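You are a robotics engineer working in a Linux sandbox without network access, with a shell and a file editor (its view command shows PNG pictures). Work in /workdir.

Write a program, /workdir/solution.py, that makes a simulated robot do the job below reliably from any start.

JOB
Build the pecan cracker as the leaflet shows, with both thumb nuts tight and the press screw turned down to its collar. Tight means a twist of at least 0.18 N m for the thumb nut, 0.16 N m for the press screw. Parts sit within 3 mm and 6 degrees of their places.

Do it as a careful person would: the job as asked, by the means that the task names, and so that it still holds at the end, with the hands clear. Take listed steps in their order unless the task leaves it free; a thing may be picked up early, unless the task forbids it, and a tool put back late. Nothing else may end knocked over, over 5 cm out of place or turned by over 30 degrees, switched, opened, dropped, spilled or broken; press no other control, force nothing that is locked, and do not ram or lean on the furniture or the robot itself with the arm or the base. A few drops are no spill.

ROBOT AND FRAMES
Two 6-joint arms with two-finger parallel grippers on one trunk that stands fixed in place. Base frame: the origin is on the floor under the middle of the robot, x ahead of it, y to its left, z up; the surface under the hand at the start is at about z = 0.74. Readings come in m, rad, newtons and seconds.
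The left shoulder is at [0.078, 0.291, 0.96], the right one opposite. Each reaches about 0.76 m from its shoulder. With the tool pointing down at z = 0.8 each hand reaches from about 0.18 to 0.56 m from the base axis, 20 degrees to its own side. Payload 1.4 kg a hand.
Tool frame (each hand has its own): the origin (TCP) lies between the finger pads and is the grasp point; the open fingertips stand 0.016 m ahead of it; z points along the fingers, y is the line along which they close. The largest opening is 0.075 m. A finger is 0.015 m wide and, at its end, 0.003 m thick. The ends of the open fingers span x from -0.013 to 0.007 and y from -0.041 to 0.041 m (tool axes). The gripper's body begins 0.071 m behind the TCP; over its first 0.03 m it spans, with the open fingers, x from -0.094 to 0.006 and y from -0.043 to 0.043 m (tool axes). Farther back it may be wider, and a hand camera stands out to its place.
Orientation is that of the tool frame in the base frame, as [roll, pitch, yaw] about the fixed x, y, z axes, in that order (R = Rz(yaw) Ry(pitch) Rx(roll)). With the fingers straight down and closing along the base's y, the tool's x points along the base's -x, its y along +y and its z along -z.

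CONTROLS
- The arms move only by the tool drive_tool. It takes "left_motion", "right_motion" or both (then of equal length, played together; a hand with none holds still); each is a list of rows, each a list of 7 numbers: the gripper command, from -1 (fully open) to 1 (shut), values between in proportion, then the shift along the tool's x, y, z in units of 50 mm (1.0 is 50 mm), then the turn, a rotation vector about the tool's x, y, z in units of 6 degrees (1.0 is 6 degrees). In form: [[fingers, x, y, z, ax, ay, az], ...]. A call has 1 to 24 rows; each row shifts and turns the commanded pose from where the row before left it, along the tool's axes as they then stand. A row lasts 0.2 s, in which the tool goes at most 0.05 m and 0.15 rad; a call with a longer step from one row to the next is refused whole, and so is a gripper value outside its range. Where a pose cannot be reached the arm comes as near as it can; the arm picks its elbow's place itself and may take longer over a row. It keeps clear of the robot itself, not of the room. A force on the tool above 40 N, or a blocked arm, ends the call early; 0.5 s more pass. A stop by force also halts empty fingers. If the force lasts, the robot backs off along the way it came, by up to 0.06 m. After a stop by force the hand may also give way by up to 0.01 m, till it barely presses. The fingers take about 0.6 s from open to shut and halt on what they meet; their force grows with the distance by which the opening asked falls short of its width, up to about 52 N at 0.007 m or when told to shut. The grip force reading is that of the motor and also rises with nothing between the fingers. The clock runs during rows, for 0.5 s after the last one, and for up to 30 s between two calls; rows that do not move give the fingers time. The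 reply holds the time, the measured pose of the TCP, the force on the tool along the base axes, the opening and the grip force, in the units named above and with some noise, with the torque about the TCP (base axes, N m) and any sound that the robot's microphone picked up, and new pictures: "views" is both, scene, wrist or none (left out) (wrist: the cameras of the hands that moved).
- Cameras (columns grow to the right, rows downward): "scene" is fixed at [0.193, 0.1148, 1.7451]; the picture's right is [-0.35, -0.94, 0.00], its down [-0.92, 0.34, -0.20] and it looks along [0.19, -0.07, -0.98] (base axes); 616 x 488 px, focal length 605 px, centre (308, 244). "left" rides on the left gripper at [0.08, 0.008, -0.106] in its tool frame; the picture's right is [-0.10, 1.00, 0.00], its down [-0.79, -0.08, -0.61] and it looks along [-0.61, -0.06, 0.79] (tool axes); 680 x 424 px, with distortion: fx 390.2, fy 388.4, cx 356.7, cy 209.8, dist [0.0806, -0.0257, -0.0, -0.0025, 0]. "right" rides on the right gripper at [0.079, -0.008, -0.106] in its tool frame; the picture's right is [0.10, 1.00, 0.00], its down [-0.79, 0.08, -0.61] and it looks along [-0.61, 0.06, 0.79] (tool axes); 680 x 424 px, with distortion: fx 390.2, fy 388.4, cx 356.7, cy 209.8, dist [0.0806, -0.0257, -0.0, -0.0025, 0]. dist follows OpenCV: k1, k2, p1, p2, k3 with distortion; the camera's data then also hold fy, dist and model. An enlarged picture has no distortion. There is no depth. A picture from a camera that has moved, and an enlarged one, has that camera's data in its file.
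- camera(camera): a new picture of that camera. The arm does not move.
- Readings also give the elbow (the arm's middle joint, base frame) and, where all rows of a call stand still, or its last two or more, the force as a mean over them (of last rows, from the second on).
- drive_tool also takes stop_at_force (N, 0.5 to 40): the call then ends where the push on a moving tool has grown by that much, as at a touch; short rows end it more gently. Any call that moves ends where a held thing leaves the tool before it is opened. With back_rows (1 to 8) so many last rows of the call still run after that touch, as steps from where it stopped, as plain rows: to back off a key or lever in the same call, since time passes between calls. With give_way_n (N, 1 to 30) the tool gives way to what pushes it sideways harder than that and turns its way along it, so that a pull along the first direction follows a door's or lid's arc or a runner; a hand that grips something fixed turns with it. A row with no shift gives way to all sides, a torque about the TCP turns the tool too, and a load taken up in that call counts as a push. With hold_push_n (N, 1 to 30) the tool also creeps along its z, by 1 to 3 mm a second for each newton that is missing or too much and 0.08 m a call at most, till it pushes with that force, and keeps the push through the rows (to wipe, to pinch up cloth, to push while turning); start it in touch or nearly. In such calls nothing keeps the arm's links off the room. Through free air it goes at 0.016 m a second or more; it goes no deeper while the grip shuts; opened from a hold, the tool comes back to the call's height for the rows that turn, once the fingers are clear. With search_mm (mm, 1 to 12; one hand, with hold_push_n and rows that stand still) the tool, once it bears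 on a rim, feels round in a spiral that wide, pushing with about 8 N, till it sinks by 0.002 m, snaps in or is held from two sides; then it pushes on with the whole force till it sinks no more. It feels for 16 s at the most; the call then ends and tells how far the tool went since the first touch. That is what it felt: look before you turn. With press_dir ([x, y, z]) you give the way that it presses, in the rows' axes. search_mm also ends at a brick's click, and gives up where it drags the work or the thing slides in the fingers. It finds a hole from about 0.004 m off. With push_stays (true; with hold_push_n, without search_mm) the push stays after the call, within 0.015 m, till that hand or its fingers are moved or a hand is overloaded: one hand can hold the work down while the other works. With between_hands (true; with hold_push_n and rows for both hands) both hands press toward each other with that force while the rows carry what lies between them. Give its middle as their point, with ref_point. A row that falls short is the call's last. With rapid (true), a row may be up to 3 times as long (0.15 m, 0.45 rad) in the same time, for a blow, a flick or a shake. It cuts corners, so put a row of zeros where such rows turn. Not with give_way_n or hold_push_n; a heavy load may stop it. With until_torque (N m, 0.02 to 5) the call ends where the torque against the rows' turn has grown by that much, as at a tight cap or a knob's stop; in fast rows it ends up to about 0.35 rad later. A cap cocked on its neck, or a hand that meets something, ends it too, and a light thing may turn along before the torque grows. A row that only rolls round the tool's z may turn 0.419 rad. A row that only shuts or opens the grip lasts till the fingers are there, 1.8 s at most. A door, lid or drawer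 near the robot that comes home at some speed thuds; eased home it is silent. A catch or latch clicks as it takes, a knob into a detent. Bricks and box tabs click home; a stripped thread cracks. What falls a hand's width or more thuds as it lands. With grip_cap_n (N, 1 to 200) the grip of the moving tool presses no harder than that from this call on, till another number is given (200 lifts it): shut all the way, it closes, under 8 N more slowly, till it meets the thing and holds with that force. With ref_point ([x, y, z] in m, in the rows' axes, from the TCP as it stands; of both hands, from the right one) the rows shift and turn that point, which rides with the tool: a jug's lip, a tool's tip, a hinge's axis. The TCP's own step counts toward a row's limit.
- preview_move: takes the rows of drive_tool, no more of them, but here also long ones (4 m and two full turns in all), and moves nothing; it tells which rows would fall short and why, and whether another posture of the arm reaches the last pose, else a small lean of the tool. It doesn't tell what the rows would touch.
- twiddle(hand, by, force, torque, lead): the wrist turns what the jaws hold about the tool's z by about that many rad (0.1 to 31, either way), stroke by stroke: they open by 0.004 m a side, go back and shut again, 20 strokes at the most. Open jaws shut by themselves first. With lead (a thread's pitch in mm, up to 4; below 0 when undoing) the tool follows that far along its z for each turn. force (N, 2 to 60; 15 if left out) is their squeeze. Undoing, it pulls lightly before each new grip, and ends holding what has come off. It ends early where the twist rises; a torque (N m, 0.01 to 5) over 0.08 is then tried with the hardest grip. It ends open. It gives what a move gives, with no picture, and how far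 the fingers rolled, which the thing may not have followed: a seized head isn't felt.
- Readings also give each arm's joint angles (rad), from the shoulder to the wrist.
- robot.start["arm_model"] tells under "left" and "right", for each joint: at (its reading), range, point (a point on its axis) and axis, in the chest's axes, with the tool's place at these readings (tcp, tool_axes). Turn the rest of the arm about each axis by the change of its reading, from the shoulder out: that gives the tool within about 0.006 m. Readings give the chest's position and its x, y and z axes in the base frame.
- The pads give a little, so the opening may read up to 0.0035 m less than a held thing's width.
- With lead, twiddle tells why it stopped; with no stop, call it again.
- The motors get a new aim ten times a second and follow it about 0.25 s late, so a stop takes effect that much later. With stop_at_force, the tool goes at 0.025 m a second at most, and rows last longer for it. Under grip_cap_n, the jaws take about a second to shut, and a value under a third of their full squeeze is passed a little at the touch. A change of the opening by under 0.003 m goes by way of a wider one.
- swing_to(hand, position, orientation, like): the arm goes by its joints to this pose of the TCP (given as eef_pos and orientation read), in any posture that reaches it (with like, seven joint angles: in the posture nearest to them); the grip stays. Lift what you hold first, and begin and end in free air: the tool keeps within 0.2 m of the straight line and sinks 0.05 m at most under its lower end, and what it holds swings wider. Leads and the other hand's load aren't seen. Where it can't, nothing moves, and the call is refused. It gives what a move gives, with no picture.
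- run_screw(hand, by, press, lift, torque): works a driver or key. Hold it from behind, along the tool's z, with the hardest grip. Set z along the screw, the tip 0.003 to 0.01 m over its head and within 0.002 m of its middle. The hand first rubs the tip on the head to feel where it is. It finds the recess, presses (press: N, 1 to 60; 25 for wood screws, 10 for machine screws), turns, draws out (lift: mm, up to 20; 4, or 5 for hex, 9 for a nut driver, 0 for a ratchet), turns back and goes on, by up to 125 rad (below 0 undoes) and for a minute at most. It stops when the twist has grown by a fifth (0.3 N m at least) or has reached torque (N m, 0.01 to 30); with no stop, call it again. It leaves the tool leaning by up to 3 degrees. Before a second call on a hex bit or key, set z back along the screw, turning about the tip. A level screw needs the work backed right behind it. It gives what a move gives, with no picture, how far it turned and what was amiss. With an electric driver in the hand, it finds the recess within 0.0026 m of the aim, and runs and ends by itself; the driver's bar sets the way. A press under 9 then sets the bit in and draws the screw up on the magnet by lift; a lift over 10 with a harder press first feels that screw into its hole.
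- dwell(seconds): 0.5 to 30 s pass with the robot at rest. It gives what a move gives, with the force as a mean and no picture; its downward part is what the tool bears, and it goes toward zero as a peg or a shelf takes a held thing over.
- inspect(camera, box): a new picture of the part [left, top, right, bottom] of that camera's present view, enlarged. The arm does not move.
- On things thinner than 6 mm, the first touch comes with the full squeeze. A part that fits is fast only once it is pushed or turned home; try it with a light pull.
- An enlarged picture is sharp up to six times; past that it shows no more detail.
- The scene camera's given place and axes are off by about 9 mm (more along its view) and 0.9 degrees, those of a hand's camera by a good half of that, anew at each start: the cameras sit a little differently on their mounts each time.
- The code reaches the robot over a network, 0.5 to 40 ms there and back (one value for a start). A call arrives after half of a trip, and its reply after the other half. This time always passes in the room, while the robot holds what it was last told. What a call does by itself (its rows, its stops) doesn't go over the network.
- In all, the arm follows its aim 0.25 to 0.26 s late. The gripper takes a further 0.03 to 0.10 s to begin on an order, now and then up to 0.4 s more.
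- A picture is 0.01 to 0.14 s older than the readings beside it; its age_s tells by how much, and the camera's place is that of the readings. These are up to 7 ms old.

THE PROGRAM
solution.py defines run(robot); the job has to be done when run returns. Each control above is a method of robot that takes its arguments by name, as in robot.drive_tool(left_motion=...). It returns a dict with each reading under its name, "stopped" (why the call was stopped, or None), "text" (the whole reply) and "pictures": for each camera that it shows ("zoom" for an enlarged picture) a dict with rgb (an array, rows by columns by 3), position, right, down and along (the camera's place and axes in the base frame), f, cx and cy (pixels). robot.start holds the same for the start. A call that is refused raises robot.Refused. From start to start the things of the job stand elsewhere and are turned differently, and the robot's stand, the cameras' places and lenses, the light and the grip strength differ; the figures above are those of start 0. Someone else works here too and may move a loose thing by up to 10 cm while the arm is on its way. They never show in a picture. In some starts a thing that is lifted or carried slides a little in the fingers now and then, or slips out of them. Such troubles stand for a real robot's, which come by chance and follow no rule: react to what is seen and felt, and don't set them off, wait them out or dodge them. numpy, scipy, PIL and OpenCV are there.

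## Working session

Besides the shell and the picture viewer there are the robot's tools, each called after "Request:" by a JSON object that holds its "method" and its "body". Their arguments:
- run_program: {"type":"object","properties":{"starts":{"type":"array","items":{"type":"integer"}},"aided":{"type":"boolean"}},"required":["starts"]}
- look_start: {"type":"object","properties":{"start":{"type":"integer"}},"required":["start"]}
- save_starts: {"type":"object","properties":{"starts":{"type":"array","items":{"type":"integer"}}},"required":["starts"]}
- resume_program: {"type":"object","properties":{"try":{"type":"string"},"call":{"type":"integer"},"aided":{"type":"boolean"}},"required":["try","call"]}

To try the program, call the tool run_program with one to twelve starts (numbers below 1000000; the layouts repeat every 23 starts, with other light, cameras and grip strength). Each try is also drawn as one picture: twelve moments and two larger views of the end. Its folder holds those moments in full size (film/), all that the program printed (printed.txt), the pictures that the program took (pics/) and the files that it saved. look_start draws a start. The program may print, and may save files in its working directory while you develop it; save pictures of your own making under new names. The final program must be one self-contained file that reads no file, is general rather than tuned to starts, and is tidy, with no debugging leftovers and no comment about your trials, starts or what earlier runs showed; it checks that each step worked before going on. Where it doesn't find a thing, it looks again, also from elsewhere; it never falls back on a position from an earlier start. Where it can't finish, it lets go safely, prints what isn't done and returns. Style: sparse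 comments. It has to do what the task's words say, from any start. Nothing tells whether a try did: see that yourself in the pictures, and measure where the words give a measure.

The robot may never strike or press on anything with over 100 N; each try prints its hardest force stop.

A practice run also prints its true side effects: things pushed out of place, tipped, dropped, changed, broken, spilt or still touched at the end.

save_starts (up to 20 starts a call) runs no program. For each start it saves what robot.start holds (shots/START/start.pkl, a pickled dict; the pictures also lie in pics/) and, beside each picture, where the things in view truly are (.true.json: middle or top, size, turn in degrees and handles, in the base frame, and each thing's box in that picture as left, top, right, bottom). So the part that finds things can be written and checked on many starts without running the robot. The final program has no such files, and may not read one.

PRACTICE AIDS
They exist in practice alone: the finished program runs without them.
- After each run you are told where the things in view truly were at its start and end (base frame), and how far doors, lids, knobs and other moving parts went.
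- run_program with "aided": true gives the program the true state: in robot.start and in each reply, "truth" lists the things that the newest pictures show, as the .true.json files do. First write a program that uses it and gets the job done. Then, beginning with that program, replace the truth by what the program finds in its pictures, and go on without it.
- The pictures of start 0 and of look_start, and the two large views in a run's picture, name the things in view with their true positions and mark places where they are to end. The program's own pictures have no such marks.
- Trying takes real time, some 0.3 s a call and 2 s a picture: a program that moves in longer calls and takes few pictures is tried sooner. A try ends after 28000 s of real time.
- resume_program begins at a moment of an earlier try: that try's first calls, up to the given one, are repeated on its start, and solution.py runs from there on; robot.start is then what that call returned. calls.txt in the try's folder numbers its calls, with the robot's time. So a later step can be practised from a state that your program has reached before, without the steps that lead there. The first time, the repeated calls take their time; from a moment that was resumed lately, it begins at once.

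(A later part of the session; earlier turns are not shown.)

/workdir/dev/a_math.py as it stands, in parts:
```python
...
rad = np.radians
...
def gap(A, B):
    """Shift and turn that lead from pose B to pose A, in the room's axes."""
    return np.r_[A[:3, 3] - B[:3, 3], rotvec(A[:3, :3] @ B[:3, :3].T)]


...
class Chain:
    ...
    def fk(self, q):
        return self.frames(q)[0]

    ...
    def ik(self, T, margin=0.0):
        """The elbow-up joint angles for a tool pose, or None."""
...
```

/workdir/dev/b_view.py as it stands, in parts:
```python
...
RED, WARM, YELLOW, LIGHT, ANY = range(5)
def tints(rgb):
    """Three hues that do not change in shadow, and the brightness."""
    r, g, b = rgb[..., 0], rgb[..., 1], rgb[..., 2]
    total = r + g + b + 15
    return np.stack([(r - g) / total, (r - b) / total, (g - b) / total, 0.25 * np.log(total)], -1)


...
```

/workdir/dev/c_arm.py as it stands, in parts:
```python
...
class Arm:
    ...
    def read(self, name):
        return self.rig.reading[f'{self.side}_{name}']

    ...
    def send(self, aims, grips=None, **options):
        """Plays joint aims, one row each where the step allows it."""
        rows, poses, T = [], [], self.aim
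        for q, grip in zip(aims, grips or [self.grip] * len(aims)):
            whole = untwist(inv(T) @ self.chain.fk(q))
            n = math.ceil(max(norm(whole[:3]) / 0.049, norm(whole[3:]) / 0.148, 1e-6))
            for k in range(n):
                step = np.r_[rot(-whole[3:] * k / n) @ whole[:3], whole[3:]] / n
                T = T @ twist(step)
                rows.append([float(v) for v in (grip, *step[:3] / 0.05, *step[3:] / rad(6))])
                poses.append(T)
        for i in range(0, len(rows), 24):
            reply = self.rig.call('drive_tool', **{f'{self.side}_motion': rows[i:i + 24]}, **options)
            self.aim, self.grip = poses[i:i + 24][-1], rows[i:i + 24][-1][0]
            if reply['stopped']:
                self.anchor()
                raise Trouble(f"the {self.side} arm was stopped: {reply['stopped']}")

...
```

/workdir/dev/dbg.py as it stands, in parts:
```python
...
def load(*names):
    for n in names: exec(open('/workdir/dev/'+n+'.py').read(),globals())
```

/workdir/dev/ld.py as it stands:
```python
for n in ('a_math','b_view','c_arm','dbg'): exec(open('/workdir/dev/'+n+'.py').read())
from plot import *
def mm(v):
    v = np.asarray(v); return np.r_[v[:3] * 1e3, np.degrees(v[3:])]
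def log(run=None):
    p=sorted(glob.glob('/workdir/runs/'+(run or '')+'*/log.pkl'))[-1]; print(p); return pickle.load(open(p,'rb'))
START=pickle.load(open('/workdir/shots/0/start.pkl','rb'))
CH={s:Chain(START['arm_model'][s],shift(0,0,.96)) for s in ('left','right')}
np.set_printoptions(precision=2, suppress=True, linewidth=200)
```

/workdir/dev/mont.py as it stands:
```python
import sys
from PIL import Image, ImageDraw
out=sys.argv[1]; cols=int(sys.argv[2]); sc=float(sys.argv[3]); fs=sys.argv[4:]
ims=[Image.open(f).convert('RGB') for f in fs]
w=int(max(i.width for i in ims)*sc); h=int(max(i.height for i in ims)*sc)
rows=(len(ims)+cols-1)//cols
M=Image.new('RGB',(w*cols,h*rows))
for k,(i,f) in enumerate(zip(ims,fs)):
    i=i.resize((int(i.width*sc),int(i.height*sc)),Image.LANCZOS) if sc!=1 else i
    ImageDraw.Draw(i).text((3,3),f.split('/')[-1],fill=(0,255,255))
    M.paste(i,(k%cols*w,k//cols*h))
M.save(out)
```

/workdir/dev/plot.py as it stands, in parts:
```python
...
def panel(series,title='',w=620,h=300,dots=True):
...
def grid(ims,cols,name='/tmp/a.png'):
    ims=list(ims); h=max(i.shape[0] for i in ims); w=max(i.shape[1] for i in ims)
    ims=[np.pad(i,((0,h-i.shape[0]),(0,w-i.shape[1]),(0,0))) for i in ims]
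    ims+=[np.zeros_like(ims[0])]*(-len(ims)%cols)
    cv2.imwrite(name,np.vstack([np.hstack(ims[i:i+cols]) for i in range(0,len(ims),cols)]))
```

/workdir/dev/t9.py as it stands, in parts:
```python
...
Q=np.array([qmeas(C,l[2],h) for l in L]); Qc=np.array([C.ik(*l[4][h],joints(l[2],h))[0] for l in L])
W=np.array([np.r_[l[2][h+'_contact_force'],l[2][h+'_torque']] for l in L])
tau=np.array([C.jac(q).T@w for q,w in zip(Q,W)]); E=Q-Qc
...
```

View /tmp/a.png

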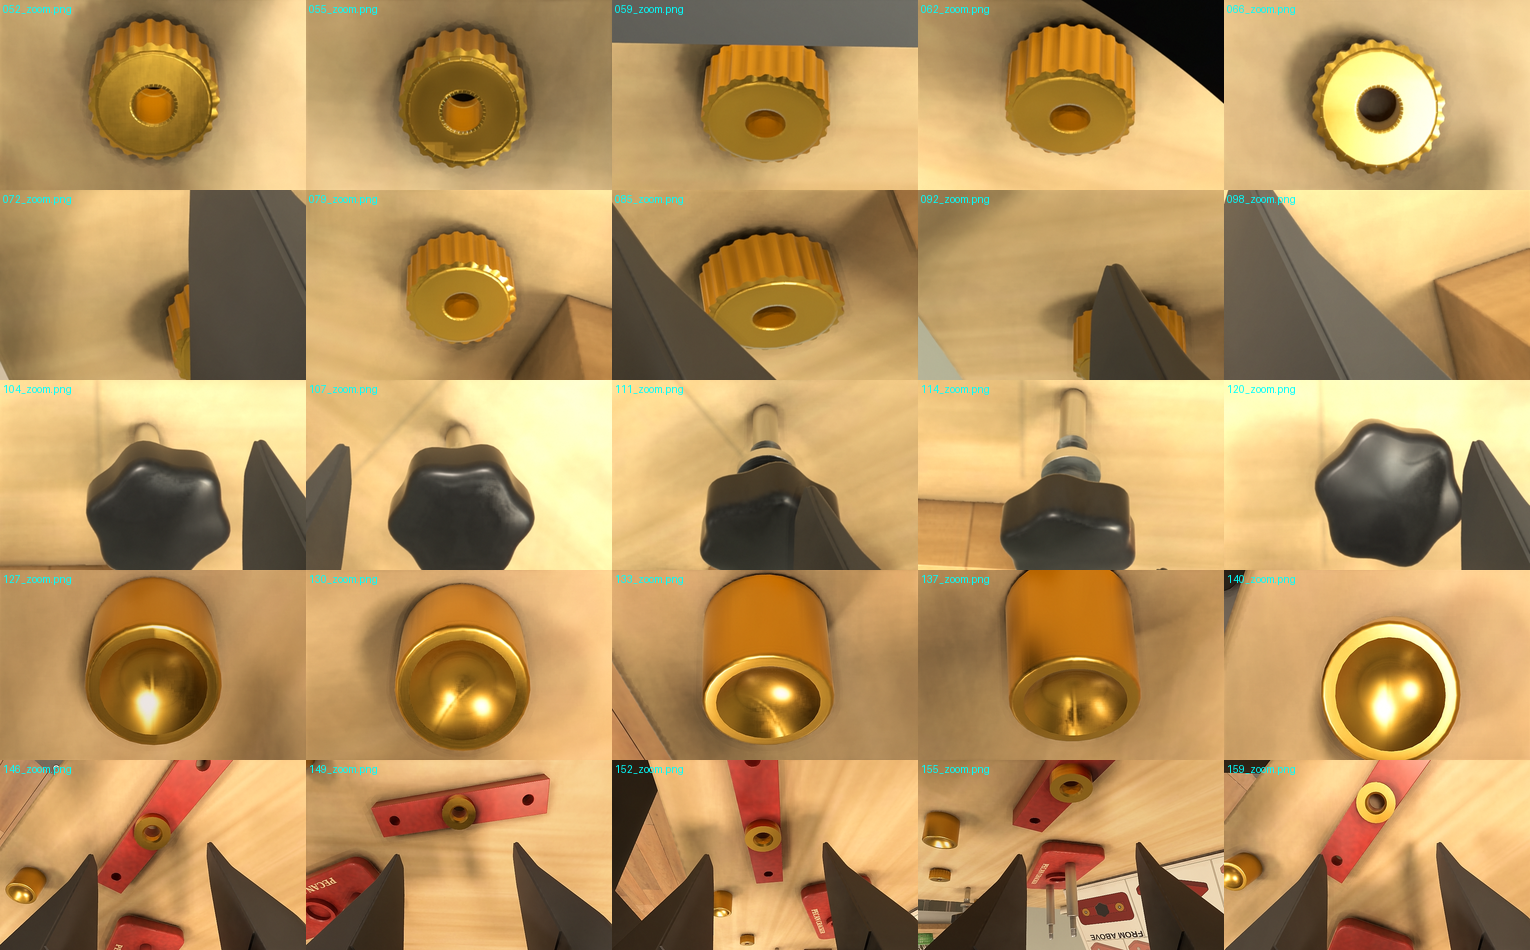

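```bash
cd /workdir/dev; cat > t18.py <<'E'
exec(open('ld.py').read())
L=log('010')
for i,l in enumerate(L):
    if l['name']=='drive_tool':
        s=list(l['kw'])[0].split('_')[0]
        a=l['arms'][s]; qa=CH[s].ik(a['aim'])
        if qa is None or np.abs(qa-a['q']).max()>rad(2.5): print(i,s,np.degrees(a['q']),None if qa is None else np.degrees(qa-a['q']),a['pose'][:3,3],l['r'][s+'_contact_force'],l['r']['text'][:100].replace('\n','|'))
E
python3 t18.py; cd ../runs/010_start9; python3 ../../dev/mont.py /tmp/a.png 3 0.7 pics/0{06_scene,08_left,58_right,61_right,71_right,91_right}.png
```

```text
/workdir/runs/010_start9/log.pkl
1 left [-46.88   0.94 109.85  68.6   91.18  -1.  ] [ 91.33  15.55 -21.53   5.51  -1.98  44.35] [0.22 0.47 0.95] [4.5, 3.3, 1.1] clock: 5.5|left_eef_pos: [0.2163, 0.4732, 0.9526]|left_orientation: [3.121, 0.011, -2.341]|left_cont
3 right [-46.56   1.03 109.65  68.75  90.9   -0.58] [ 62.78  12.24 -16.79   4.37  -1.13  16.29] [ 0.22 -0.47  0.95] [3.9, -2.0, 1.3] clock: 10.0|left_eef_pos: [0.2161, 0.4731, 0.9524]|left_orientation: [3.121, 0.011, -2.339]|left_con
5 left [42.7  35.06 67.39 69.88 89.12 -0.59] [-89.69 -35.3   43.11  -1.98   1.56  -0.83] [0.36 0.02 0.94] [-6.4, 5.6, -1.4] clock: 14.8|left_eef_pos: [0.3616, 0.019, 0.9381]|left_orientation: [-3.128, 0.134, 2.386]|left_cont
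7 left [ 46.13  34.06  68.8   67.71  94.21 -31.19] [-2.95  2.59 -3.59  2.78 -4.96 31.38] [0.38 0.02 0.94] [5.9, -6.6, 2.3] clock: 17.9|left_eef_pos: [0.3777, 0.0201, 0.9418]|left_orientation: [2.993, 0.103, 1.791]|left_cont
9 left [ 40.55  40.72  56.56  76.42  85.06 -75.93] [ 5.84 -8.24 12.43 -9.09  9.95 43.67] [0.43 0.02 0.95] [-7.8, 5.3, -3.7] clock: 21.4|left_eef_pos: [0.4271, 0.0232, 0.9458]|left_orientation: [3.055, 0.11, 1.099]|left_conta
11 left [ 36.6   42.31  54.76  77.81  80.87 -34.75] [  3.35   0.06   0.29  -0.26   3.5  -42.44] [0.4  0.04 0.95] [-9.1, 6.1, -3.4] clock: 24.9|left_eef_pos: [0.4074, 0.0401, 0.9405]|left_orientation: [-3.061, 0.164, 1.896]|left_con
13 left [ 54.55  46.05  52.98  78.59 106.74  35.06] [-18.29  -2.55   0.81  -0.02 -26.67 -68.79] [ 0.33 -0.04  0.93] [-3.4, 7.3, -2.5] clock: 29.4|left_eef_pos: [0.3319, -0.0409, 0.9225]|left_orientation: [2.923, 0.201, 2.786]|left_con
15 left [45.12 35.66 66.03 70.57 92.83 65.26] [  9.7   11.49 -13.68   8.53  15.01 -29.23] [ 0.35 -0.04  0.94] [6.5, -7.0, 1.7] clock: 32.3|left_eef_pos: [0.3482, -0.0343, 0.9415]|left_orientation: [-3.039, 0.101, -2.782]|left_c
17 left [36.64 49.29 45.04 83.5  81.06 22.71] [  7.93 -15.53  21.94 -14.    10.9   43.31] [0.38 0.   0.94] [-9.1, 6.9, -2.1] clock: 35.7|left_eef_pos: [0.3854, 0.005, 0.9367]|left_orientation: [-2.983, -0.024, 2.894]|left_con
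19 left [44.16 18.45 88.35 57.42 90.96  1.21] [ -7.94  32.4  -44.71  27.14 -10.87  20.51] [0.33 0.04 0.96] [4.9, -4.9, 2.5] clock: 39.0|left_eef_pos: [0.3328, 0.0378, 0.9541]|left_orientation: [3.131, 0.276, 2.393]|left_cont
21 left [-46.93   2.97 108.16  69.44  88.97  -6.06] [ 91.43  13.89 -19.1  -12.83   2.81   6.23] [0.22 0.47 0.95] [4.9, 2.6, 1.2] clock: 44.0|left_eef_pos: [0.2211, 0.4749, 0.9516]|left_orientation: [-3.123, -0.008, -2.428]|left_c
22 right [36.4  25.48 80.22 65.94 89.37 -1.49] [-83.42 -25.71  30.26   1.97   1.3    0.05] [ 0.36 -0.08  0.95] [-5.5, -5.1, -2.0] clock: 48.5|left_eef_pos: [0.2206, 0.4749, 0.9514]|left_orientation: [-3.123, -0.008, -2.428]|left_c
24 right [32.41 23.75 85.31 62.09 85.   33.15] [  4.37   2.88  -6.     2.94   4.2  -34.18] [ 0.36 -0.07  0.94] [5.4, 4.3, 0.9] clock: 51.9|left_eef_pos: [0.22, 0.4747, 0.9515]|left_orientation: [-3.123, -0.008, -2.428]|left_con
26 right [38.91 38.8  60.94 80.11 93.52 74.59] [ -6.92 -16.78  25.3  -19.12  -9.28 -40.58] [ 0.37 -0.01  0.95] [-7.3, -5.3, -2.7] clock: 55.5|left_eef_pos: [0.2197, 0.4745, 0.9514]|left_orientation: [-3.123, -0.01, -2.428]|left_co
28 right [41.61 39.78 59.74 80.   97.71 31.74] [-2.47  0.25  0.45  0.59 -3.57 43.68] [ 0.36 -0.03  0.94] [-2.2, -2.0, -0.4] clock: 59.1|left_eef_pos: [0.2195, 0.4744, 0.9513]|left_orientation: [-3.123, -0.01, -2.428]|left_co
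30 right [ 23.9   35.41  71.54  70.81  71.58 -39.06] [ 18.16   5.19 -11.81   8.44  26.88  69.96] [ 0.42 -0.11  0.93] [7.4, 4.4, 1.9] clock: 63.7|left_eef_pos: [0.2193, 0.4742, 0.9511]|left_orientation: [-3.121, -0.01, -2.428]|left_co
32 right [ 34.57  36.42  65.1   75.87  86.22 -67.73] [-11.12  -2.89   7.51  -6.03 -15.53  27.78] [ 0.43 -0.08  0.95] [-4.1, -3.3, -1.9] clock: 66.7|left_eef_pos: [0.2191, 0.4741, 0.951]|left_orientation: [-3.121, -0.01, -2.428]|left_con
34 right [ 42.56  36.61  67.22  73.59  97.65 -25.5 ] [ -7.53   0.85  -2.99   3.23 -10.6  -42.96] [ 0.38 -0.06  0.94] [0.5, 0.2, 3.0] clock: 70.0|left_eef_pos: [0.2189, 0.474, 0.951]|left_orientation: [-3.121, -0.012, -2.428]|left_con
36 right [ 33.47   8.72 100.99  53.69  86.95  -5.56] [  9.58  29.05 -32.98  19.12  11.66 -19.07] [ 0.34 -0.11  0.96] [4.9, 3.9, 1.7] clock: 73.0|left_eef_pos: [0.2188, 0.4739, 0.951]|left_orientation: [-3.121, -0.012, -2.428]|left_co
38 right [ 32.87   9.45 109.19  62.34  89.35   2.48] [ 0.27 -2.11 -7.17 -9.75 -3.04 -6.89] [ 0.28 -0.15  0.92] [-0.8, 1.1, 1.7] clock: 75.2|left_eef_pos: [0.2186, 0.4736, 0.9508]|left_orientation: [-3.121, -0.012, -2.428]|left_c
39 right [ 33.38  20.04 124.37  36.98  89.35   2.8 ] [ -0.52  -9.92 -13.9   25.75   0.89   1.2 ] [ 0.27 -0.16  0.81] [-0.4, -1.3, 2.0] clock: 77.4|left_eef_pos: [0.2185, 0.4736, 0.9508]|left_orientation: [-3.121, -0.012, -2.428]|left_c
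42 right [ 39.67  14.75 124.98  40.52  89.61 -35.83] [-5.97  6.5  -0.25 -4.54  0.62 39.83] [ 0.28 -0.15  0.83] [2.7, 1.9, -0.2] clock: 80.0|left_eef_pos: [0.2184, 0.4735, 0.9508]|left_orientation: [-3.121, -0.012, -2.428]|left_c
45 right [ 37.36   5.7  143.9   18.32 101.22  45.65] [  2.54   7.6  -18.02  22.81 -10.99 -82.65] [ 0.26 -0.15  0.8 ] [4.4, 2.2, -0.6] clock: 83.8|left_eef_pos: [0.2182, 0.4734, 0.9507]|left_orientation: [-3.121, -0.012, -2.428]|left_c
48 right [ 36.01  -2.23 152.59   3.75  96.96  21.95] [ 1.85  6.73 -7.89 13.52  5.2  25.01] [ 0.27 -0.15  0.81] [1.9, 2.7, -0.1] clock: 85.8|left_eef_pos: [0.2182, 0.4733, 0.9507]|left_orientation: [-3.121, -0.012, -2.428]|left_c
51 right [28.13 43.81 96.19 61.4  83.56 13.25] [  4.72 -50.38  63.39 -69.83   5.32 -10.61] [ 0.3  -0.14  0.8 ] [-5.3, -2.8, 1.0] clock: 88.8|left_eef_pos: [0.2181, 0.4733, 0.9507]|left_orientation: [-3.121, -0.012, -2.428]|left_c
54 right [22.98 39.54 80.61 86.47 79.32 22.15] [ 10.25  -0.29  18.51 -28.8    9.56 -19.51] [ 0.31 -0.14  0.9 ] [0.1, 1.2, -2.3] clock: 91.6|left_eef_pos: [0.218, 0.4734, 0.9509]|left_orientation: [-3.121, -0.012, -2.428]|left_co
55 right [-16.53  28.25  87.79  70.47  92.56  13.22] [45.24  2.69 -4.16 14.22 -8.29  0.63] [ 0.37 -0.39  0.91] [5.6, -0.9, 0.0] clock: 94.6|left_eef_pos: [0.2179, 0.4733, 0.9509]|left_orientation: [-3.119, -0.012, -2.428]|left_c
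56 right [-17.34  36.6  106.19  45.76  92.05  12.42] [  7.35  -6.42 -28.75  23.98  -1.81  -9.78] [ 0.35 -0.39  0.79] [-1.0, -1.0, 1.8] clock: 97.2|left_eef_pos: [0.2178, 0.4733, 0.9509]|left_orientation: [-3.119, -0.014, -2.427]|left_c
59 right [-23.79  18.43 103.37  73.34  94.1   22.71] [ 14.64  22.04  -9.62 -25.6   -5.23 -20.07] [ 0.28 -0.39  0.91] [-1.1, 0.6, -3.1] clock: 100.2|left_eef_pos: [0.2178, 0.4732, 0.9509]|left_orientation: [-3.119, -0.014, -2.427]|left_
60 right [-11.99  27.07  93.06  68.17  91.25 -28.06] [-4.77 -4.55 -2.32  5.19  1.49 41.07] [ 0.36 -0.39  0.9 ] [-5.5, 0.0, -0.9] clock: 105.0|left_eef_pos: [0.2176, 0.4731, 0.9509]|left_orientation: [-3.119, -0.014, -2.427]|left_
61 right [-12.39  32.55 106.74  49.27  91.18 -28.26] [  7.8   -2.23 -24.93  18.96  -2.31 -10.38] [ 0.35 -0.39  0.81] [-2.2, 0.1, 2.2] clock: 107.3|left_eef_pos: [0.2176, 0.473, 0.9509]|left_orientation: [-3.119, -0.014, -2.427]|left_c
64 right [-18.21  19.23 103.53  72.79  92.68 -17.46] [ 13.62  16.89  -7.46 -23.01  -3.81 -21.18] [ 0.29 -0.4   0.91] [-0.9, -1.1, -2.8] clock: 110.1|left_eef_pos: [0.2175, 0.473, 0.9509]|left_orientation: [-3.119, -0.014, -2.427]|left_c
65 right [-11.73  12.13 108.53  57.03 105.61  55.96] [ -0.08   9.04 -15.84  15.74 -13.76 -83.62] [ 0.35 -0.37  0.91] [1.2, -0.9, -2.5] clock: 114.2|left_eef_pos: [0.2175, 0.4729, 0.951]|left_orientation: [-3.119, -0.014, -2.427]|left_c
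66 right [-12.49  23.14 127.09  27.99 105.06  55.7 ] [  6.24 -10.98 -25.18  22.55  -3.19 -10.  ] [ 0.33 -0.37  0.78] [-0.1, -0.5, 2.1] clock: 117.1|left_eef_pos: [0.2173, 0.4728, 0.951]|left_orientation: [-3.119, -0.014, -2.427]|left_c
69 right [-16.35   4.22 116.14  67.92 107.68  68.93] [ 10.1   22.28   2.49 -43.84  -7.17 -24.59] [ 0.28 -0.37  0.92] [-0.5, -1.3, -2.4] clock: 120.3|left_eef_pos: [0.2173, 0.4727, 0.951]|left_orientation: [-3.119, -0.014, -2.427]|left_c
70 right [-13.41  -2.45 126.86  29.54  98.7   13.09] [  1.5    8.28 -17.48  31.56   7.09  43.17] [ 0.36 -0.39  0.91] [3.8, -2.3, -0.1] clock: 124.8|left_eef_pos: [0.2172, 0.4726, 0.951]|left_orientation: [-3.119, -0.014, -2.427]|left_c
71 right [-14.31  12.1  144.36  -1.27  97.95  12.4 ] [  5.17 -12.01 -22.13  23.53  -9.06  -9.76] [ 0.34 -0.39  0.79] [-0.3, -0.6, 2.5] clock: 127.3|left_eef_pos: [0.2172, 0.4726, 0.9511]|left_orientation: [-3.119, -0.014, -2.427]|left_
74 right [-15.93 -12.03 130.83  44.89 106.32  24.8 ] [  6.78  29.39   4.81 -50.3  -17.44 -22.15] [ 0.28 -0.39  0.92] [-0.2, -0.5, -3.3] clock: 130.4|left_eef_pos: [0.2171, 0.4726, 0.9511]|left_orientation: [-3.119, -0.014, -2.427]|left_
75 right [-17.72  40.55  73.61  79.06  91.24  11.98] [  3.99 -49.22  52.51 -43.24   7.38   1.  ] [ 0.39 -0.4   0.9 ] [-7.0, 2.2, -1.2] clock: 135.1|left_eef_pos: [0.2171, 0.4725, 0.9511]|left_orientation: [-3.119, -0.014, -2.427]|left_
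76 right [-19.31  55.49  78.01  70.    90.61  10.96] [ 10.16  -7.48 -23.89  15.31  -1.73  -8.32] [ 0.37 -0.4   0.79] [-5.9, 1.3, 1.1] clock: 137.6|left_eef_pos: [0.217, 0.4725, 0.9512]|left_orientation: [-3.117, -0.014, -2.427]|left_c
79 right [-27.53  29.16  91.62  80.1   91.87  19.8 ] [ 18.38  33.75 -36.59  -1.99  -2.99 -17.16] [ 0.3  -0.42  0.91] [-0.2, -1.5, -2.4] clock: 140.7|left_eef_pos: [0.217, 0.4724, 0.9512]|left_orientation: [-3.117, -0.014, -2.427]|left_c
80 right [  5.75  18.51 104.4   66.66  89.33  15.55] [-24.57  16.09 -29.85  17.16   1.66  -4.24] [ 0.32 -0.26  0.9 ] [0.3, -1.2, -2.3] clock: 144.4|left_eef_pos: [0.217, 0.4724, 0.9512]|left_orientation: [-3.117, -0.014, -2.427]|left_c
81 right [  5.82  22.22 112.11  54.68  88.88  15.91] [  4.93  -7.66 -10.8    8.39  -0.   -13.27] [ 0.32 -0.26  0.85] [-0.5, -0.2, 1.7] clock: 146.3|left_eef_pos: [0.2169, 0.4724, 0.9512]|left_orientation: [-3.117, -0.014, -2.427]|left_
84 right [ 11.76  19.1  110.82  58.2   88.47 -23.87] [-1.01  2.07 -1.49 -6.75  1.36 26.51] [ 0.32 -0.26  0.87] [1.4, 0.0, -1.0] clock: 149.9|left_eef_pos: [0.2169, 0.4723, 0.9513]|left_orientation: [-3.117, -0.012, -2.428]|left_
87 right [ 12.75   7.11 129.15  42.58 102.71  60.95] [  3.54   7.04 -19.62  12.79 -13.83 -98.61] [ 0.3  -0.24  0.85] [4.6, 0.3, 0.4] clock: 153.8|left_eef_pos: [0.2169, 0.4723, 0.9513]|left_orientation: [-3.117, -0.012, -2.428]|left_
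90 right [ 11.73  -8.1  144.63  18.21  99.01  19.38] [  2.66  10.71 -14.45  15.35   3.03  27.06] [ 0.32 -0.26  0.85] [3.4, 2.8, -0.3] clock: 157.2|left_eef_pos: [0.2169, 0.4722, 0.9515]|left_orientation: [-3.117, -0.013, -2.429]|left_
93 right [ 13.4  -12.   131.38  45.72 105.22  36.56] [ -3.49   1.99  13.7  -36.22 -16.33 -33.92] [ 0.3  -0.26  0.91] [0.1, -2.2, -2.3] clock: 159.7|left_eef_pos: [0.2168, 0.4722, 0.9516]|left_orientation: [-3.117, -0.013, -2.429]|left_
94 right [ 3.71 37.99 81.62 82.37 86.9  13.09] [  8.6  -54.7   50.99 -45.53  12.79   6.86] [ 0.36 -0.26  0.9 ] [-6.1, 0.2, -0.4] clock: 163.6|left_eef_pos: [0.2168, 0.4722, 0.9516]|left_orientation: [-3.117, -0.013, -2.429]|left_
95 right [ 3.81 41.11 90.41 73.15 86.47 13.28] [  6.1   -3.05 -16.52  10.95   2.4  -10.64] [ 0.34 -0.26  0.85] [-4.2, -1.0, 1.7] clock: 165.5|left_eef_pos: [0.2168, 0.4722, 0.9516]|left_orientation: [-3.117, -0.013, -2.429]|left_
98 right [-2.36 32.31 92.07 83.38 84.24 21.88] [ 13.11   8.48  -8.63 -11.33   6.   -19.24] [ 0.31 -0.28  0.91] [-0.2, 0.9, -2.9] clock: 167.9|left_eef_pos: [0.2168, 0.4722, 0.9517]|left_orientation: [-3.117, -0.013, -2.429]|left_
99 right [-55.35 -10.99 119.93  75.09  96.25  11.49] [ 59.03  41.88 -36.12  10.09  -9.79   0.93] [ 0.14 -0.44  0.96] [3.3, -2.2, 0.4] clock: 171.5|left_eef_pos: [0.2168, 0.4721, 0.9517]|left_orientation: [-3.117, -0.013, -2.429]|left_
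100 left [58.99 28.69 83.11 69.65 88.87 -5.9 ] [-106.44  -26.98   25.51    0.95   -0.51   -1.08] [0.23 0.   0.92] [-2.9, 6.9, -1.6] clock: 176.8|left_eef_pos: [0.2397, 0.0036, 0.9174]|left_orientation: [-3.119, -0.023, 2.009]|left_c
101 left [58.79 35.72 97.14 48.86 88.85 -5.7 ] [  0.49  -6.25 -14.57  20.2    0.82   0.46] [0.23 0.01 0.82] [0.0, -0.6, 1.1] clock: 179.0|left_eef_pos: [0.239, 0.0068, 0.813]|left_orientation: [-3.119, -0.028, 2.016]|left_con
104 left [53.99 31.42 98.6  50.86 88.93 34.48] [  4.5    5.3   -0.98  -2.64   0.61 -40.49] [0.24 0.   0.84] [3.1, -4.3, -1.6] clock: 181.6|left_eef_pos: [0.2395, 0.0055, 0.8347]|left_orientation: [-3.135, -0.023, 2.801]|left_c
107 left [ 55.63  21.39 120.4   26.75  77.42 -47.19] [ -2.01   8.   -20.92  25.29  12.17  82.96] [0.24 0.03 0.81] [2.2, -5.5, -1.6] clock: 185.4|left_eef_pos: [0.2447, 0.0217, 0.8062]|left_orientation: [3.14, 0.296, 1.325]|left_cont
110 left [ 58.88  11.88 136.76  -1.75  88.6   -6.58] [ -3.56   7.91 -15.66  27.7  -11.95 -41.94] [0.23 0.   0.82] [3.7, -3.3, -2.2] clock: 188.0|left_eef_pos: [0.2406, 0.0029, 0.8153]|left_orientation: [3.091, 0.576, 1.977]|left_con
113 left [59.02 56.11 64.99 73.78 89.1  -6.08] [  0.27 -45.94  72.55 -76.31   0.58   0.84] [ 0.25 -0.02  0.82] [-4.7, 7.1, 0.7] clock: 190.8|left_eef_pos: [0.2553, -0.0211, 0.8112]|left_orientation: [-3.098, -0.256, 2.002]|left_
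116 left [58.68 41.22 63.81 80.64 88.81 -6.31] [ 0.12 16.09 -0.04 -5.08  0.86  1.07] [ 0.25 -0.02  0.92] [0.6, 0.1, -2.4] clock: 193.2|left_eef_pos: [0.2582, -0.0228, 0.9184]|left_orientation: [-3.11, -0.096, 2.007]|left_c
117 left [ 36.41  11.93 104.96  64.05  89.31  -5.68] [ 22.26  27.58 -41.82  17.48  -0.81  -0.9 ] [0.28 0.14 0.92] [4.0, -3.3, 1.1] clock: 196.4|left_eef_pos: [0.2807, 0.1403, 0.9216]|left_orientation: [-3.128, -0.014, 2.407]|left_c
118 left [ 36.74  22.44 118.79  40.63  88.98  -5.59] [ -0.79 -12.01 -13.21  22.92   0.7    0.34] [0.27 0.14 0.81] [0.4, 0.4, 2.6] clock: 198.5|left_eef_pos: [0.2767, 0.14, 0.812]|left_orientation: [-3.121, -0.03, 2.403]|left_conta
121 left [ 30.17  16.78 119.75  43.87  89.13  33.18] [  6.11   6.52  -0.61  -3.76  -0.81 -39.79] [0.28 0.14 0.84] [3.8, -3.3, -0.4] clock: 201.2|left_eef_pos: [0.2799, 0.1415, 0.8368]|left_orientation: [-3.133, -0.014, -3.089]|left_
124 left [ 32.64   7.74 138.81  21.62  77.51 -47.78] [ -2.7    7.78 -18.57  23.53  11.5   82.36] [0.27 0.16 0.81] [3.4, -3.5, -0.9] clock: 205.0|left_eef_pos: [0.2781, 0.1555, 0.8061]|left_orientation: [3.131, 0.299, 1.714]|left_con
127 left [ 36.36  -3.61 153.39  -3.37  88.59  -6.62] [ -4.46   9.95 -14.06  24.75 -12.15 -42.83] [0.28 0.14 0.82] [4.6, -0.5, -1.2] clock: 207.7|left_eef_pos: [0.2822, 0.1378, 0.8177]|left_orientation: [3.089, 0.585, 2.368]|left_con
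130 left [36.42 40.61 93.91 60.6  88.88 -5.99] [  0.37 -45.49  60.35 -64.8    0.8    0.74] [0.3  0.12 0.81] [-5.6, 5.3, 0.9] clock: 210.5|left_eef_pos: [0.3051, 0.1209, 0.811]|left_orientation: [-3.094, -0.26, 2.398]|left_con
133 left [35.95 31.5  82.13 80.83 88.75 -6.33] [  0.47  10.03  11.   -18.84   0.93   1.09] [0.3  0.12 0.92] [-1.3, 0.6, -3.6] clock: 213.0|left_eef_pos: [0.3069, 0.1226, 0.9203]|left_orientation: [-3.091, -0.248, 2.4]|left_con
134 left [-46.82   2.8  107.62  70.38  90.4   -6.42] [ 82.88  27.47 -26.81  11.55  -2.15  -0.1 ] [0.22 0.47 0.95] [4.5, 3.1, 2.1] clock: 217.5|left_eef_pos: [0.2173, 0.4766, 0.955]|left_orientation: [3.136, -0.014, -2.436]|left_co
```

View /tmp/a.png

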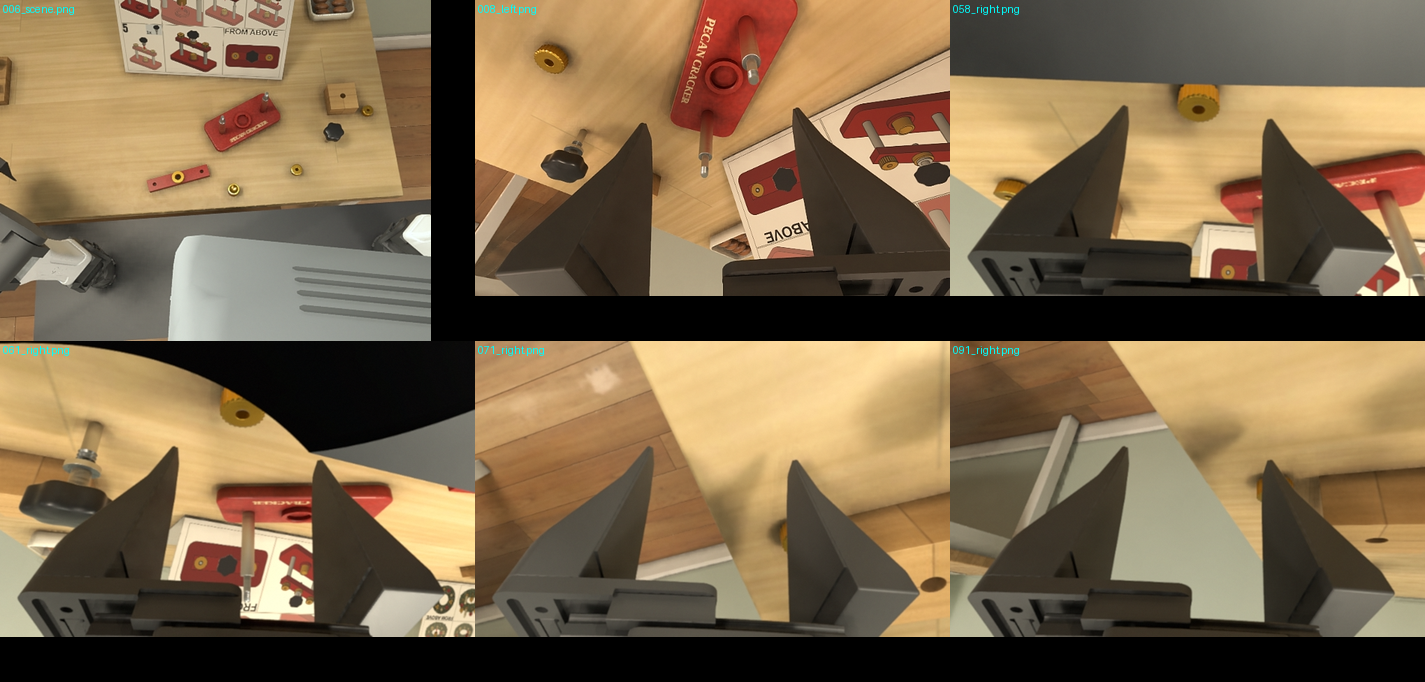

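```bash
cd /workdir/dev; cat > t18.py <<'E'
exec(open('ld.py').read())
for run,rng in (('010',range(44,60)),('009',range(53,66))):
  L=log(run)
  for i in rng:
    l=L[i]
    if l['name']=='drive_tool':
        s=list(l['kw'])[0].split('_')[0]
        a=l['arms'][s]; aim=L[i+1]['arms'][s]['aim']
        extra=[x for x in l['r']['text'].split('\n') if not x.startswith(('left_','right_','clock','chest'))]
        print(i,len(l['kw'][s+'_motion']),l['r']['clock'],mm(gap(CH[s].fk(a['q']),aim)),a['cam'][:3,3],extra,l['r']['stopped'])
print(L[-1]['r'].keys())
E
python3 t18.py
```

```text
/workdir/runs/010_start9/log.pkl
45 15 83.8 [-2.13 -1.72 -2.42 -0.56  1.75  0.96] [ 0.15 -0.15  0.88] ["right joints allow a turn about the tool's z of: [1.222, -1.745]"] None
48 9 85.8 [ -8.02   0.55  -4.1   -2.32   8.62 -17.55] [ 0.15 -0.2   0.87] ["right hand out of reach, approached as far as the arm can: row 6 (row 6: the arm would meet the robot's body; short by 0.003 m and 0.105 rad)", "right joints allow a turn about the tool's z of: [1.745, 0.0]"] None
51 11 88.8 [ -3.49  -4.07  -7.11  -1.69   6.03 -16.82] [ 0.27 -0.16  0.93] ["right joints allow a turn about the tool's z of: [1.92, -2.269]"] None
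54 11 91.6 [ 10.83  -4.38 -26.96  -2.5    8.27 -15.22] [ 0.29 -0.15  1.04] ['right hand out of reach, approached as far as the arm can: row 10 (row 10: joint 4 at its end (1 is at the shoulder); short by 0.007 m and 0.0 rad)', "right joints allow a turn about the tool's z of: [1.571, -0.349]"] None
55 12 94.6 [-57.12 -25.79 -24.44  -0.57   9.28 -17.03] [ 0.31 -0.36  1.03] ["right joints allow a turn about the tool's z of: [1.92, -2.269]"] None
56 10 97.2 [-70.21 -33.08 -12.77  -2.46   7.27 -17.63] [ 0.29 -0.36  0.91] ["right joints allow a turn about the tool's z of: [1.92, -2.269]"] None
59 11 100.2 [-64.7   -8.1  -17.98  -0.22   8.54 -16.28] [ 0.25 -0.35  1.04] ["right joints allow a turn about the tool's z of: [1.571, -2.618]"] None
/workdir/runs/009_start3/log.pkl
53 3 101.4 [-0.33  1.35  4.89 -1.   -0.11 -0.3 ] [0.27 0.04 1.04] ["left joints allow a turn about the tool's z of: [2.793, -1.222]"] None
54 24 106.8 [-6.67 -6.17 -2.28 -1.26  1.09 -1.4 ] [ 0.31 -0.21  1.09] ["right joints allow a turn about the tool's z of: [2.793, -1.396]"] None
55 4 108.2 [-3.32 -9.65 -4.86 -1.49  1.21 -1.73] [ 0.31 -0.19  1.09] ["right joints allow a turn about the tool's z of: [0.698, 0.0]"] None
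58 6 110.1 [-2.12 -1.41 -8.82  0.3   1.83 -0.72] [0.27 0.04 1.04] ["left joints allow a turn about the tool's z of: [0.175, -1.222]"] None
59 3 111.4 [-1.75 -0.99 -8.97  0.58  1.61 -0.71] [0.27 0.04 1.04] ["left joints allow a turn about the tool's z of: [0.175, -1.222]"] None
62 13 112.9 [ 3.31  4.44  4.17  1.58 -2.08 43.81] [0.27 0.04 1.04] ['left hand out of reach, approached as far as the arm can: row 4 (row 4: the arm would meet the other arm; short by 0.001 m and 0.07 rad)', "left joints allow a turn about the tool's z of: [0.0, -1.396]"] None
63 3 114.0 [ 3.34  4.48  4.3   1.53 -2.04 43.55] [0.27 0.04 1.04] ["left joints allow a turn about the tool's z of: [0.0, -1.396]"] None
dict_keys(['stopped', 'text', 'clock', 'left_eef_pos', 'left_orientation', 'left_contact_force', 'left_torque', 'left_gripper_width', 'left_gripper_force', 'left_joint angles', 'left_elbow', 'right_eef_pos', 'right_orientation', 'right_contact_force', 'right_torque', 'right_gripper_width', 'right_gripper_force', 'right_joint angles', 'right_elbow', 'chest position', 'chest axes', 'truth', "left joints allow a turn about the tool's z of", "right joints allow a turn about the tool's z of", 'taken', 'left_mean force', 'right_mean force', '2.64 times; it has an f, cx and cy of its own', 'left hand out of reach, approached as far as the arm can'])
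```

```bash
cd /workdir/runs/010_start9/pics; python3 ../../../dev/mont.py /tmp/a.png 2 1 066_zoom.png 085_zoom.png 114_zoom.png 120_zoom.png 133_zoom.png 052_zoom.png; grep -h -A8 -E '"name": "(press screw|thumb nut|anvil cup|cracker bridge)"' ../../../shots/0/pics/000_scene.true.json | head -5; python3 -c "
import json
for t in json.load(open('/workdir/shots/11/pics/000_scene.true.json')): print(t)" | cut -c1-220 | head -12
```

```text
{"time_s": 0.0, "things": [{"name": "cracker base", "centre": [0.471, 0.098, 0.798], "size": [0.19, 0.088, 0.117], "yaw": -101.0, "tilt": 0, "foot_top_z": [0.74, 0.857], "box": [244, 172, 325, 230]}, {"name": "anvil cup", "centre": [0.337, 0.141, 0.753], "size": [0.028, 0.028, 0.026], "yaw": 105.0, "tilt": 0, "foot_top_z": [0.74, 0.766], "box": [262, 279, 277, 298]}, {"name": "cracker bridge", "centre": [0.448, 0.326, 0.752], "size": [0.154, 0.03, 0.024], "yaw": 106.0, "tilt": 0, "foot_top_z": [0.74, 0.764], "box": [96, 251, 148, 301]}, {"name": "thumb nut", "centre": [0.237, -0.135, 0.748], "size": [0.028, 0.028, 0.017], "yaw": -167.0, "tilt": 0, "foot_top_z": [0.74, 0.757], "box": [440, 278, 458, 296]}, {"name": "thumb nut", "centre": [0.29, -0.171, 0.748], "size": [0.028, 0.028, 0.017], "yaw": -50.0, "tilt": 0, "foot_top_z": [0.74, 0.757], "box": [454, 251, 466, 258]}, {"name": "press screw", "centre": [0.28, -0.006, 0.777], "size": [0.047, 0.047, 0.075], "yaw": 147.0, "tilt": 0, "foot_top_z": [0.74, 0.815], "box": [353, 270, 385, 301]}, {"name": "oak block", "centre": [0.405, -0.19, 0.76], "size": [0.07, 0.07, 0.04], "yaw": -90.0, "tilt": 0, "foot_top_z": [0.74, 0.78]}, {"name": "cracker leaflet", "centre": [0.709, 0.162, 0.873], "size": [0.42, 0.193, 0.265], "yaw": -96.0, "tilt": 0, "foot_top_z": [0.74, 1.005], "box": [0, 0, 316,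 176]}]}
time_s
things
```

View /tmp/a.png

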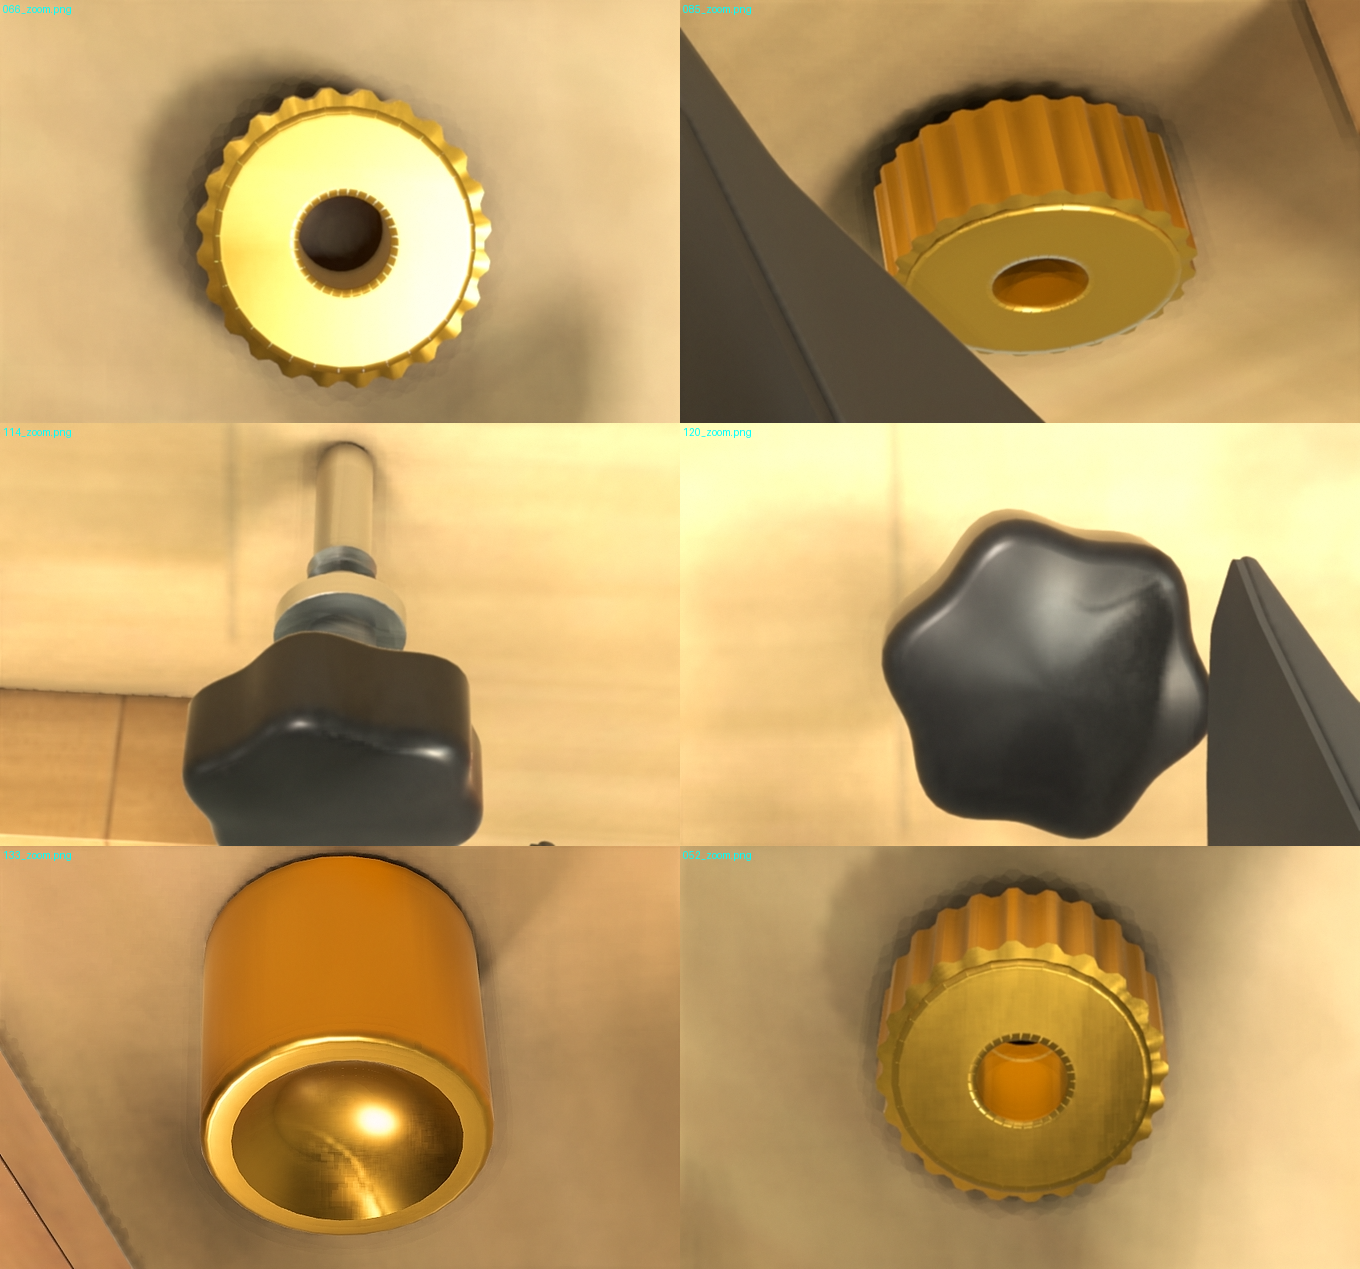

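```bash
cd /workdir/dev; cat > t19.py <<'E'
exec(open('ld.py').read())
im=cv2.imread('../runs/010_start9/pics/066_zoom.png')[...,::-1].astype(np.float32); F=tints(im)[...,YELLOW]
a=np.arange(1440)*2*np.pi/1440; r=np.arange(120,165,.25)
c=np.array([343,238.]); uv=(c+r[None,:,None]*np.stack([np.cos(a),np.sin(a)],1)[:,None]).astype(np.float32)
P=cv2.remap(cv2.GaussianBlur(F,(0,0),1),uv[...,0],uv[...,1],1); R=r[np.argmin(np.diff(P,axis=1)[:,40:],1)+40]
S=np.abs(np.fft.rfft(R))/720; print(R.mean(),[(k,round(S[k],2)) for k in np.argsort(-S)[:8]])
p1=panel([(np.degrees(a),R)],'nut',1300,250,False)
im=cv2.imread('../runs/010_start9/pics/120_zoom.png')[...,::-1].astype(np.float32); F=tints(im)[...,LIGHT]; r=np.arange(120,190,.25)
c=np.array([366,252.]); uv=(c+r[None,:,None]*np.stack([np.cos(a),np.sin(a)],1)[:,None]).astype(np.float32)
P=cv2.remap(cv2.GaussianBlur(im.sum(2),(0,0),1),uv[...,0],uv[...,1],1); R=r[np.argmax(np.diff(P,axis=1),1)]
S=np.abs(np.fft.rfft(R))/720; print(R.mean(),[(k,round(S[k],2)) for k in np.argsort(-S)[:8]])
grid([p1,panel([(np.degrees(a),R)],'knob',1300,250,False)],1)
E
python3 t19.py
```

```text
143.2704861111111 [(np.int64(0), np.float64(286.54)), (np.int64(1), np.float64(3.63)), (np.int64(2), np.float64(3.39)), (np.int64(24), np.float64(3.12)), (np.int64(3), np.float64(2.28)), (np.int64(27), np.float64(1.91)), (np.int64(26), np.float64(1.56)), (np.int64(23), np.float64(1.25))]
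156.26336805555556 [(np.int64(0), np.float64(312.53)), (np.int64(6), np.float64(7.52)), (np.int64(5), np.float64(5.78)), (np.int64(4), np.float64(5.24)), (np.int64(7), np.float64(5.12)), (np.int64(2), np.float64(4.56)), (np.int64(8), np.float64(3.07)), (np.int64(12), np.float64(2.66))]
```

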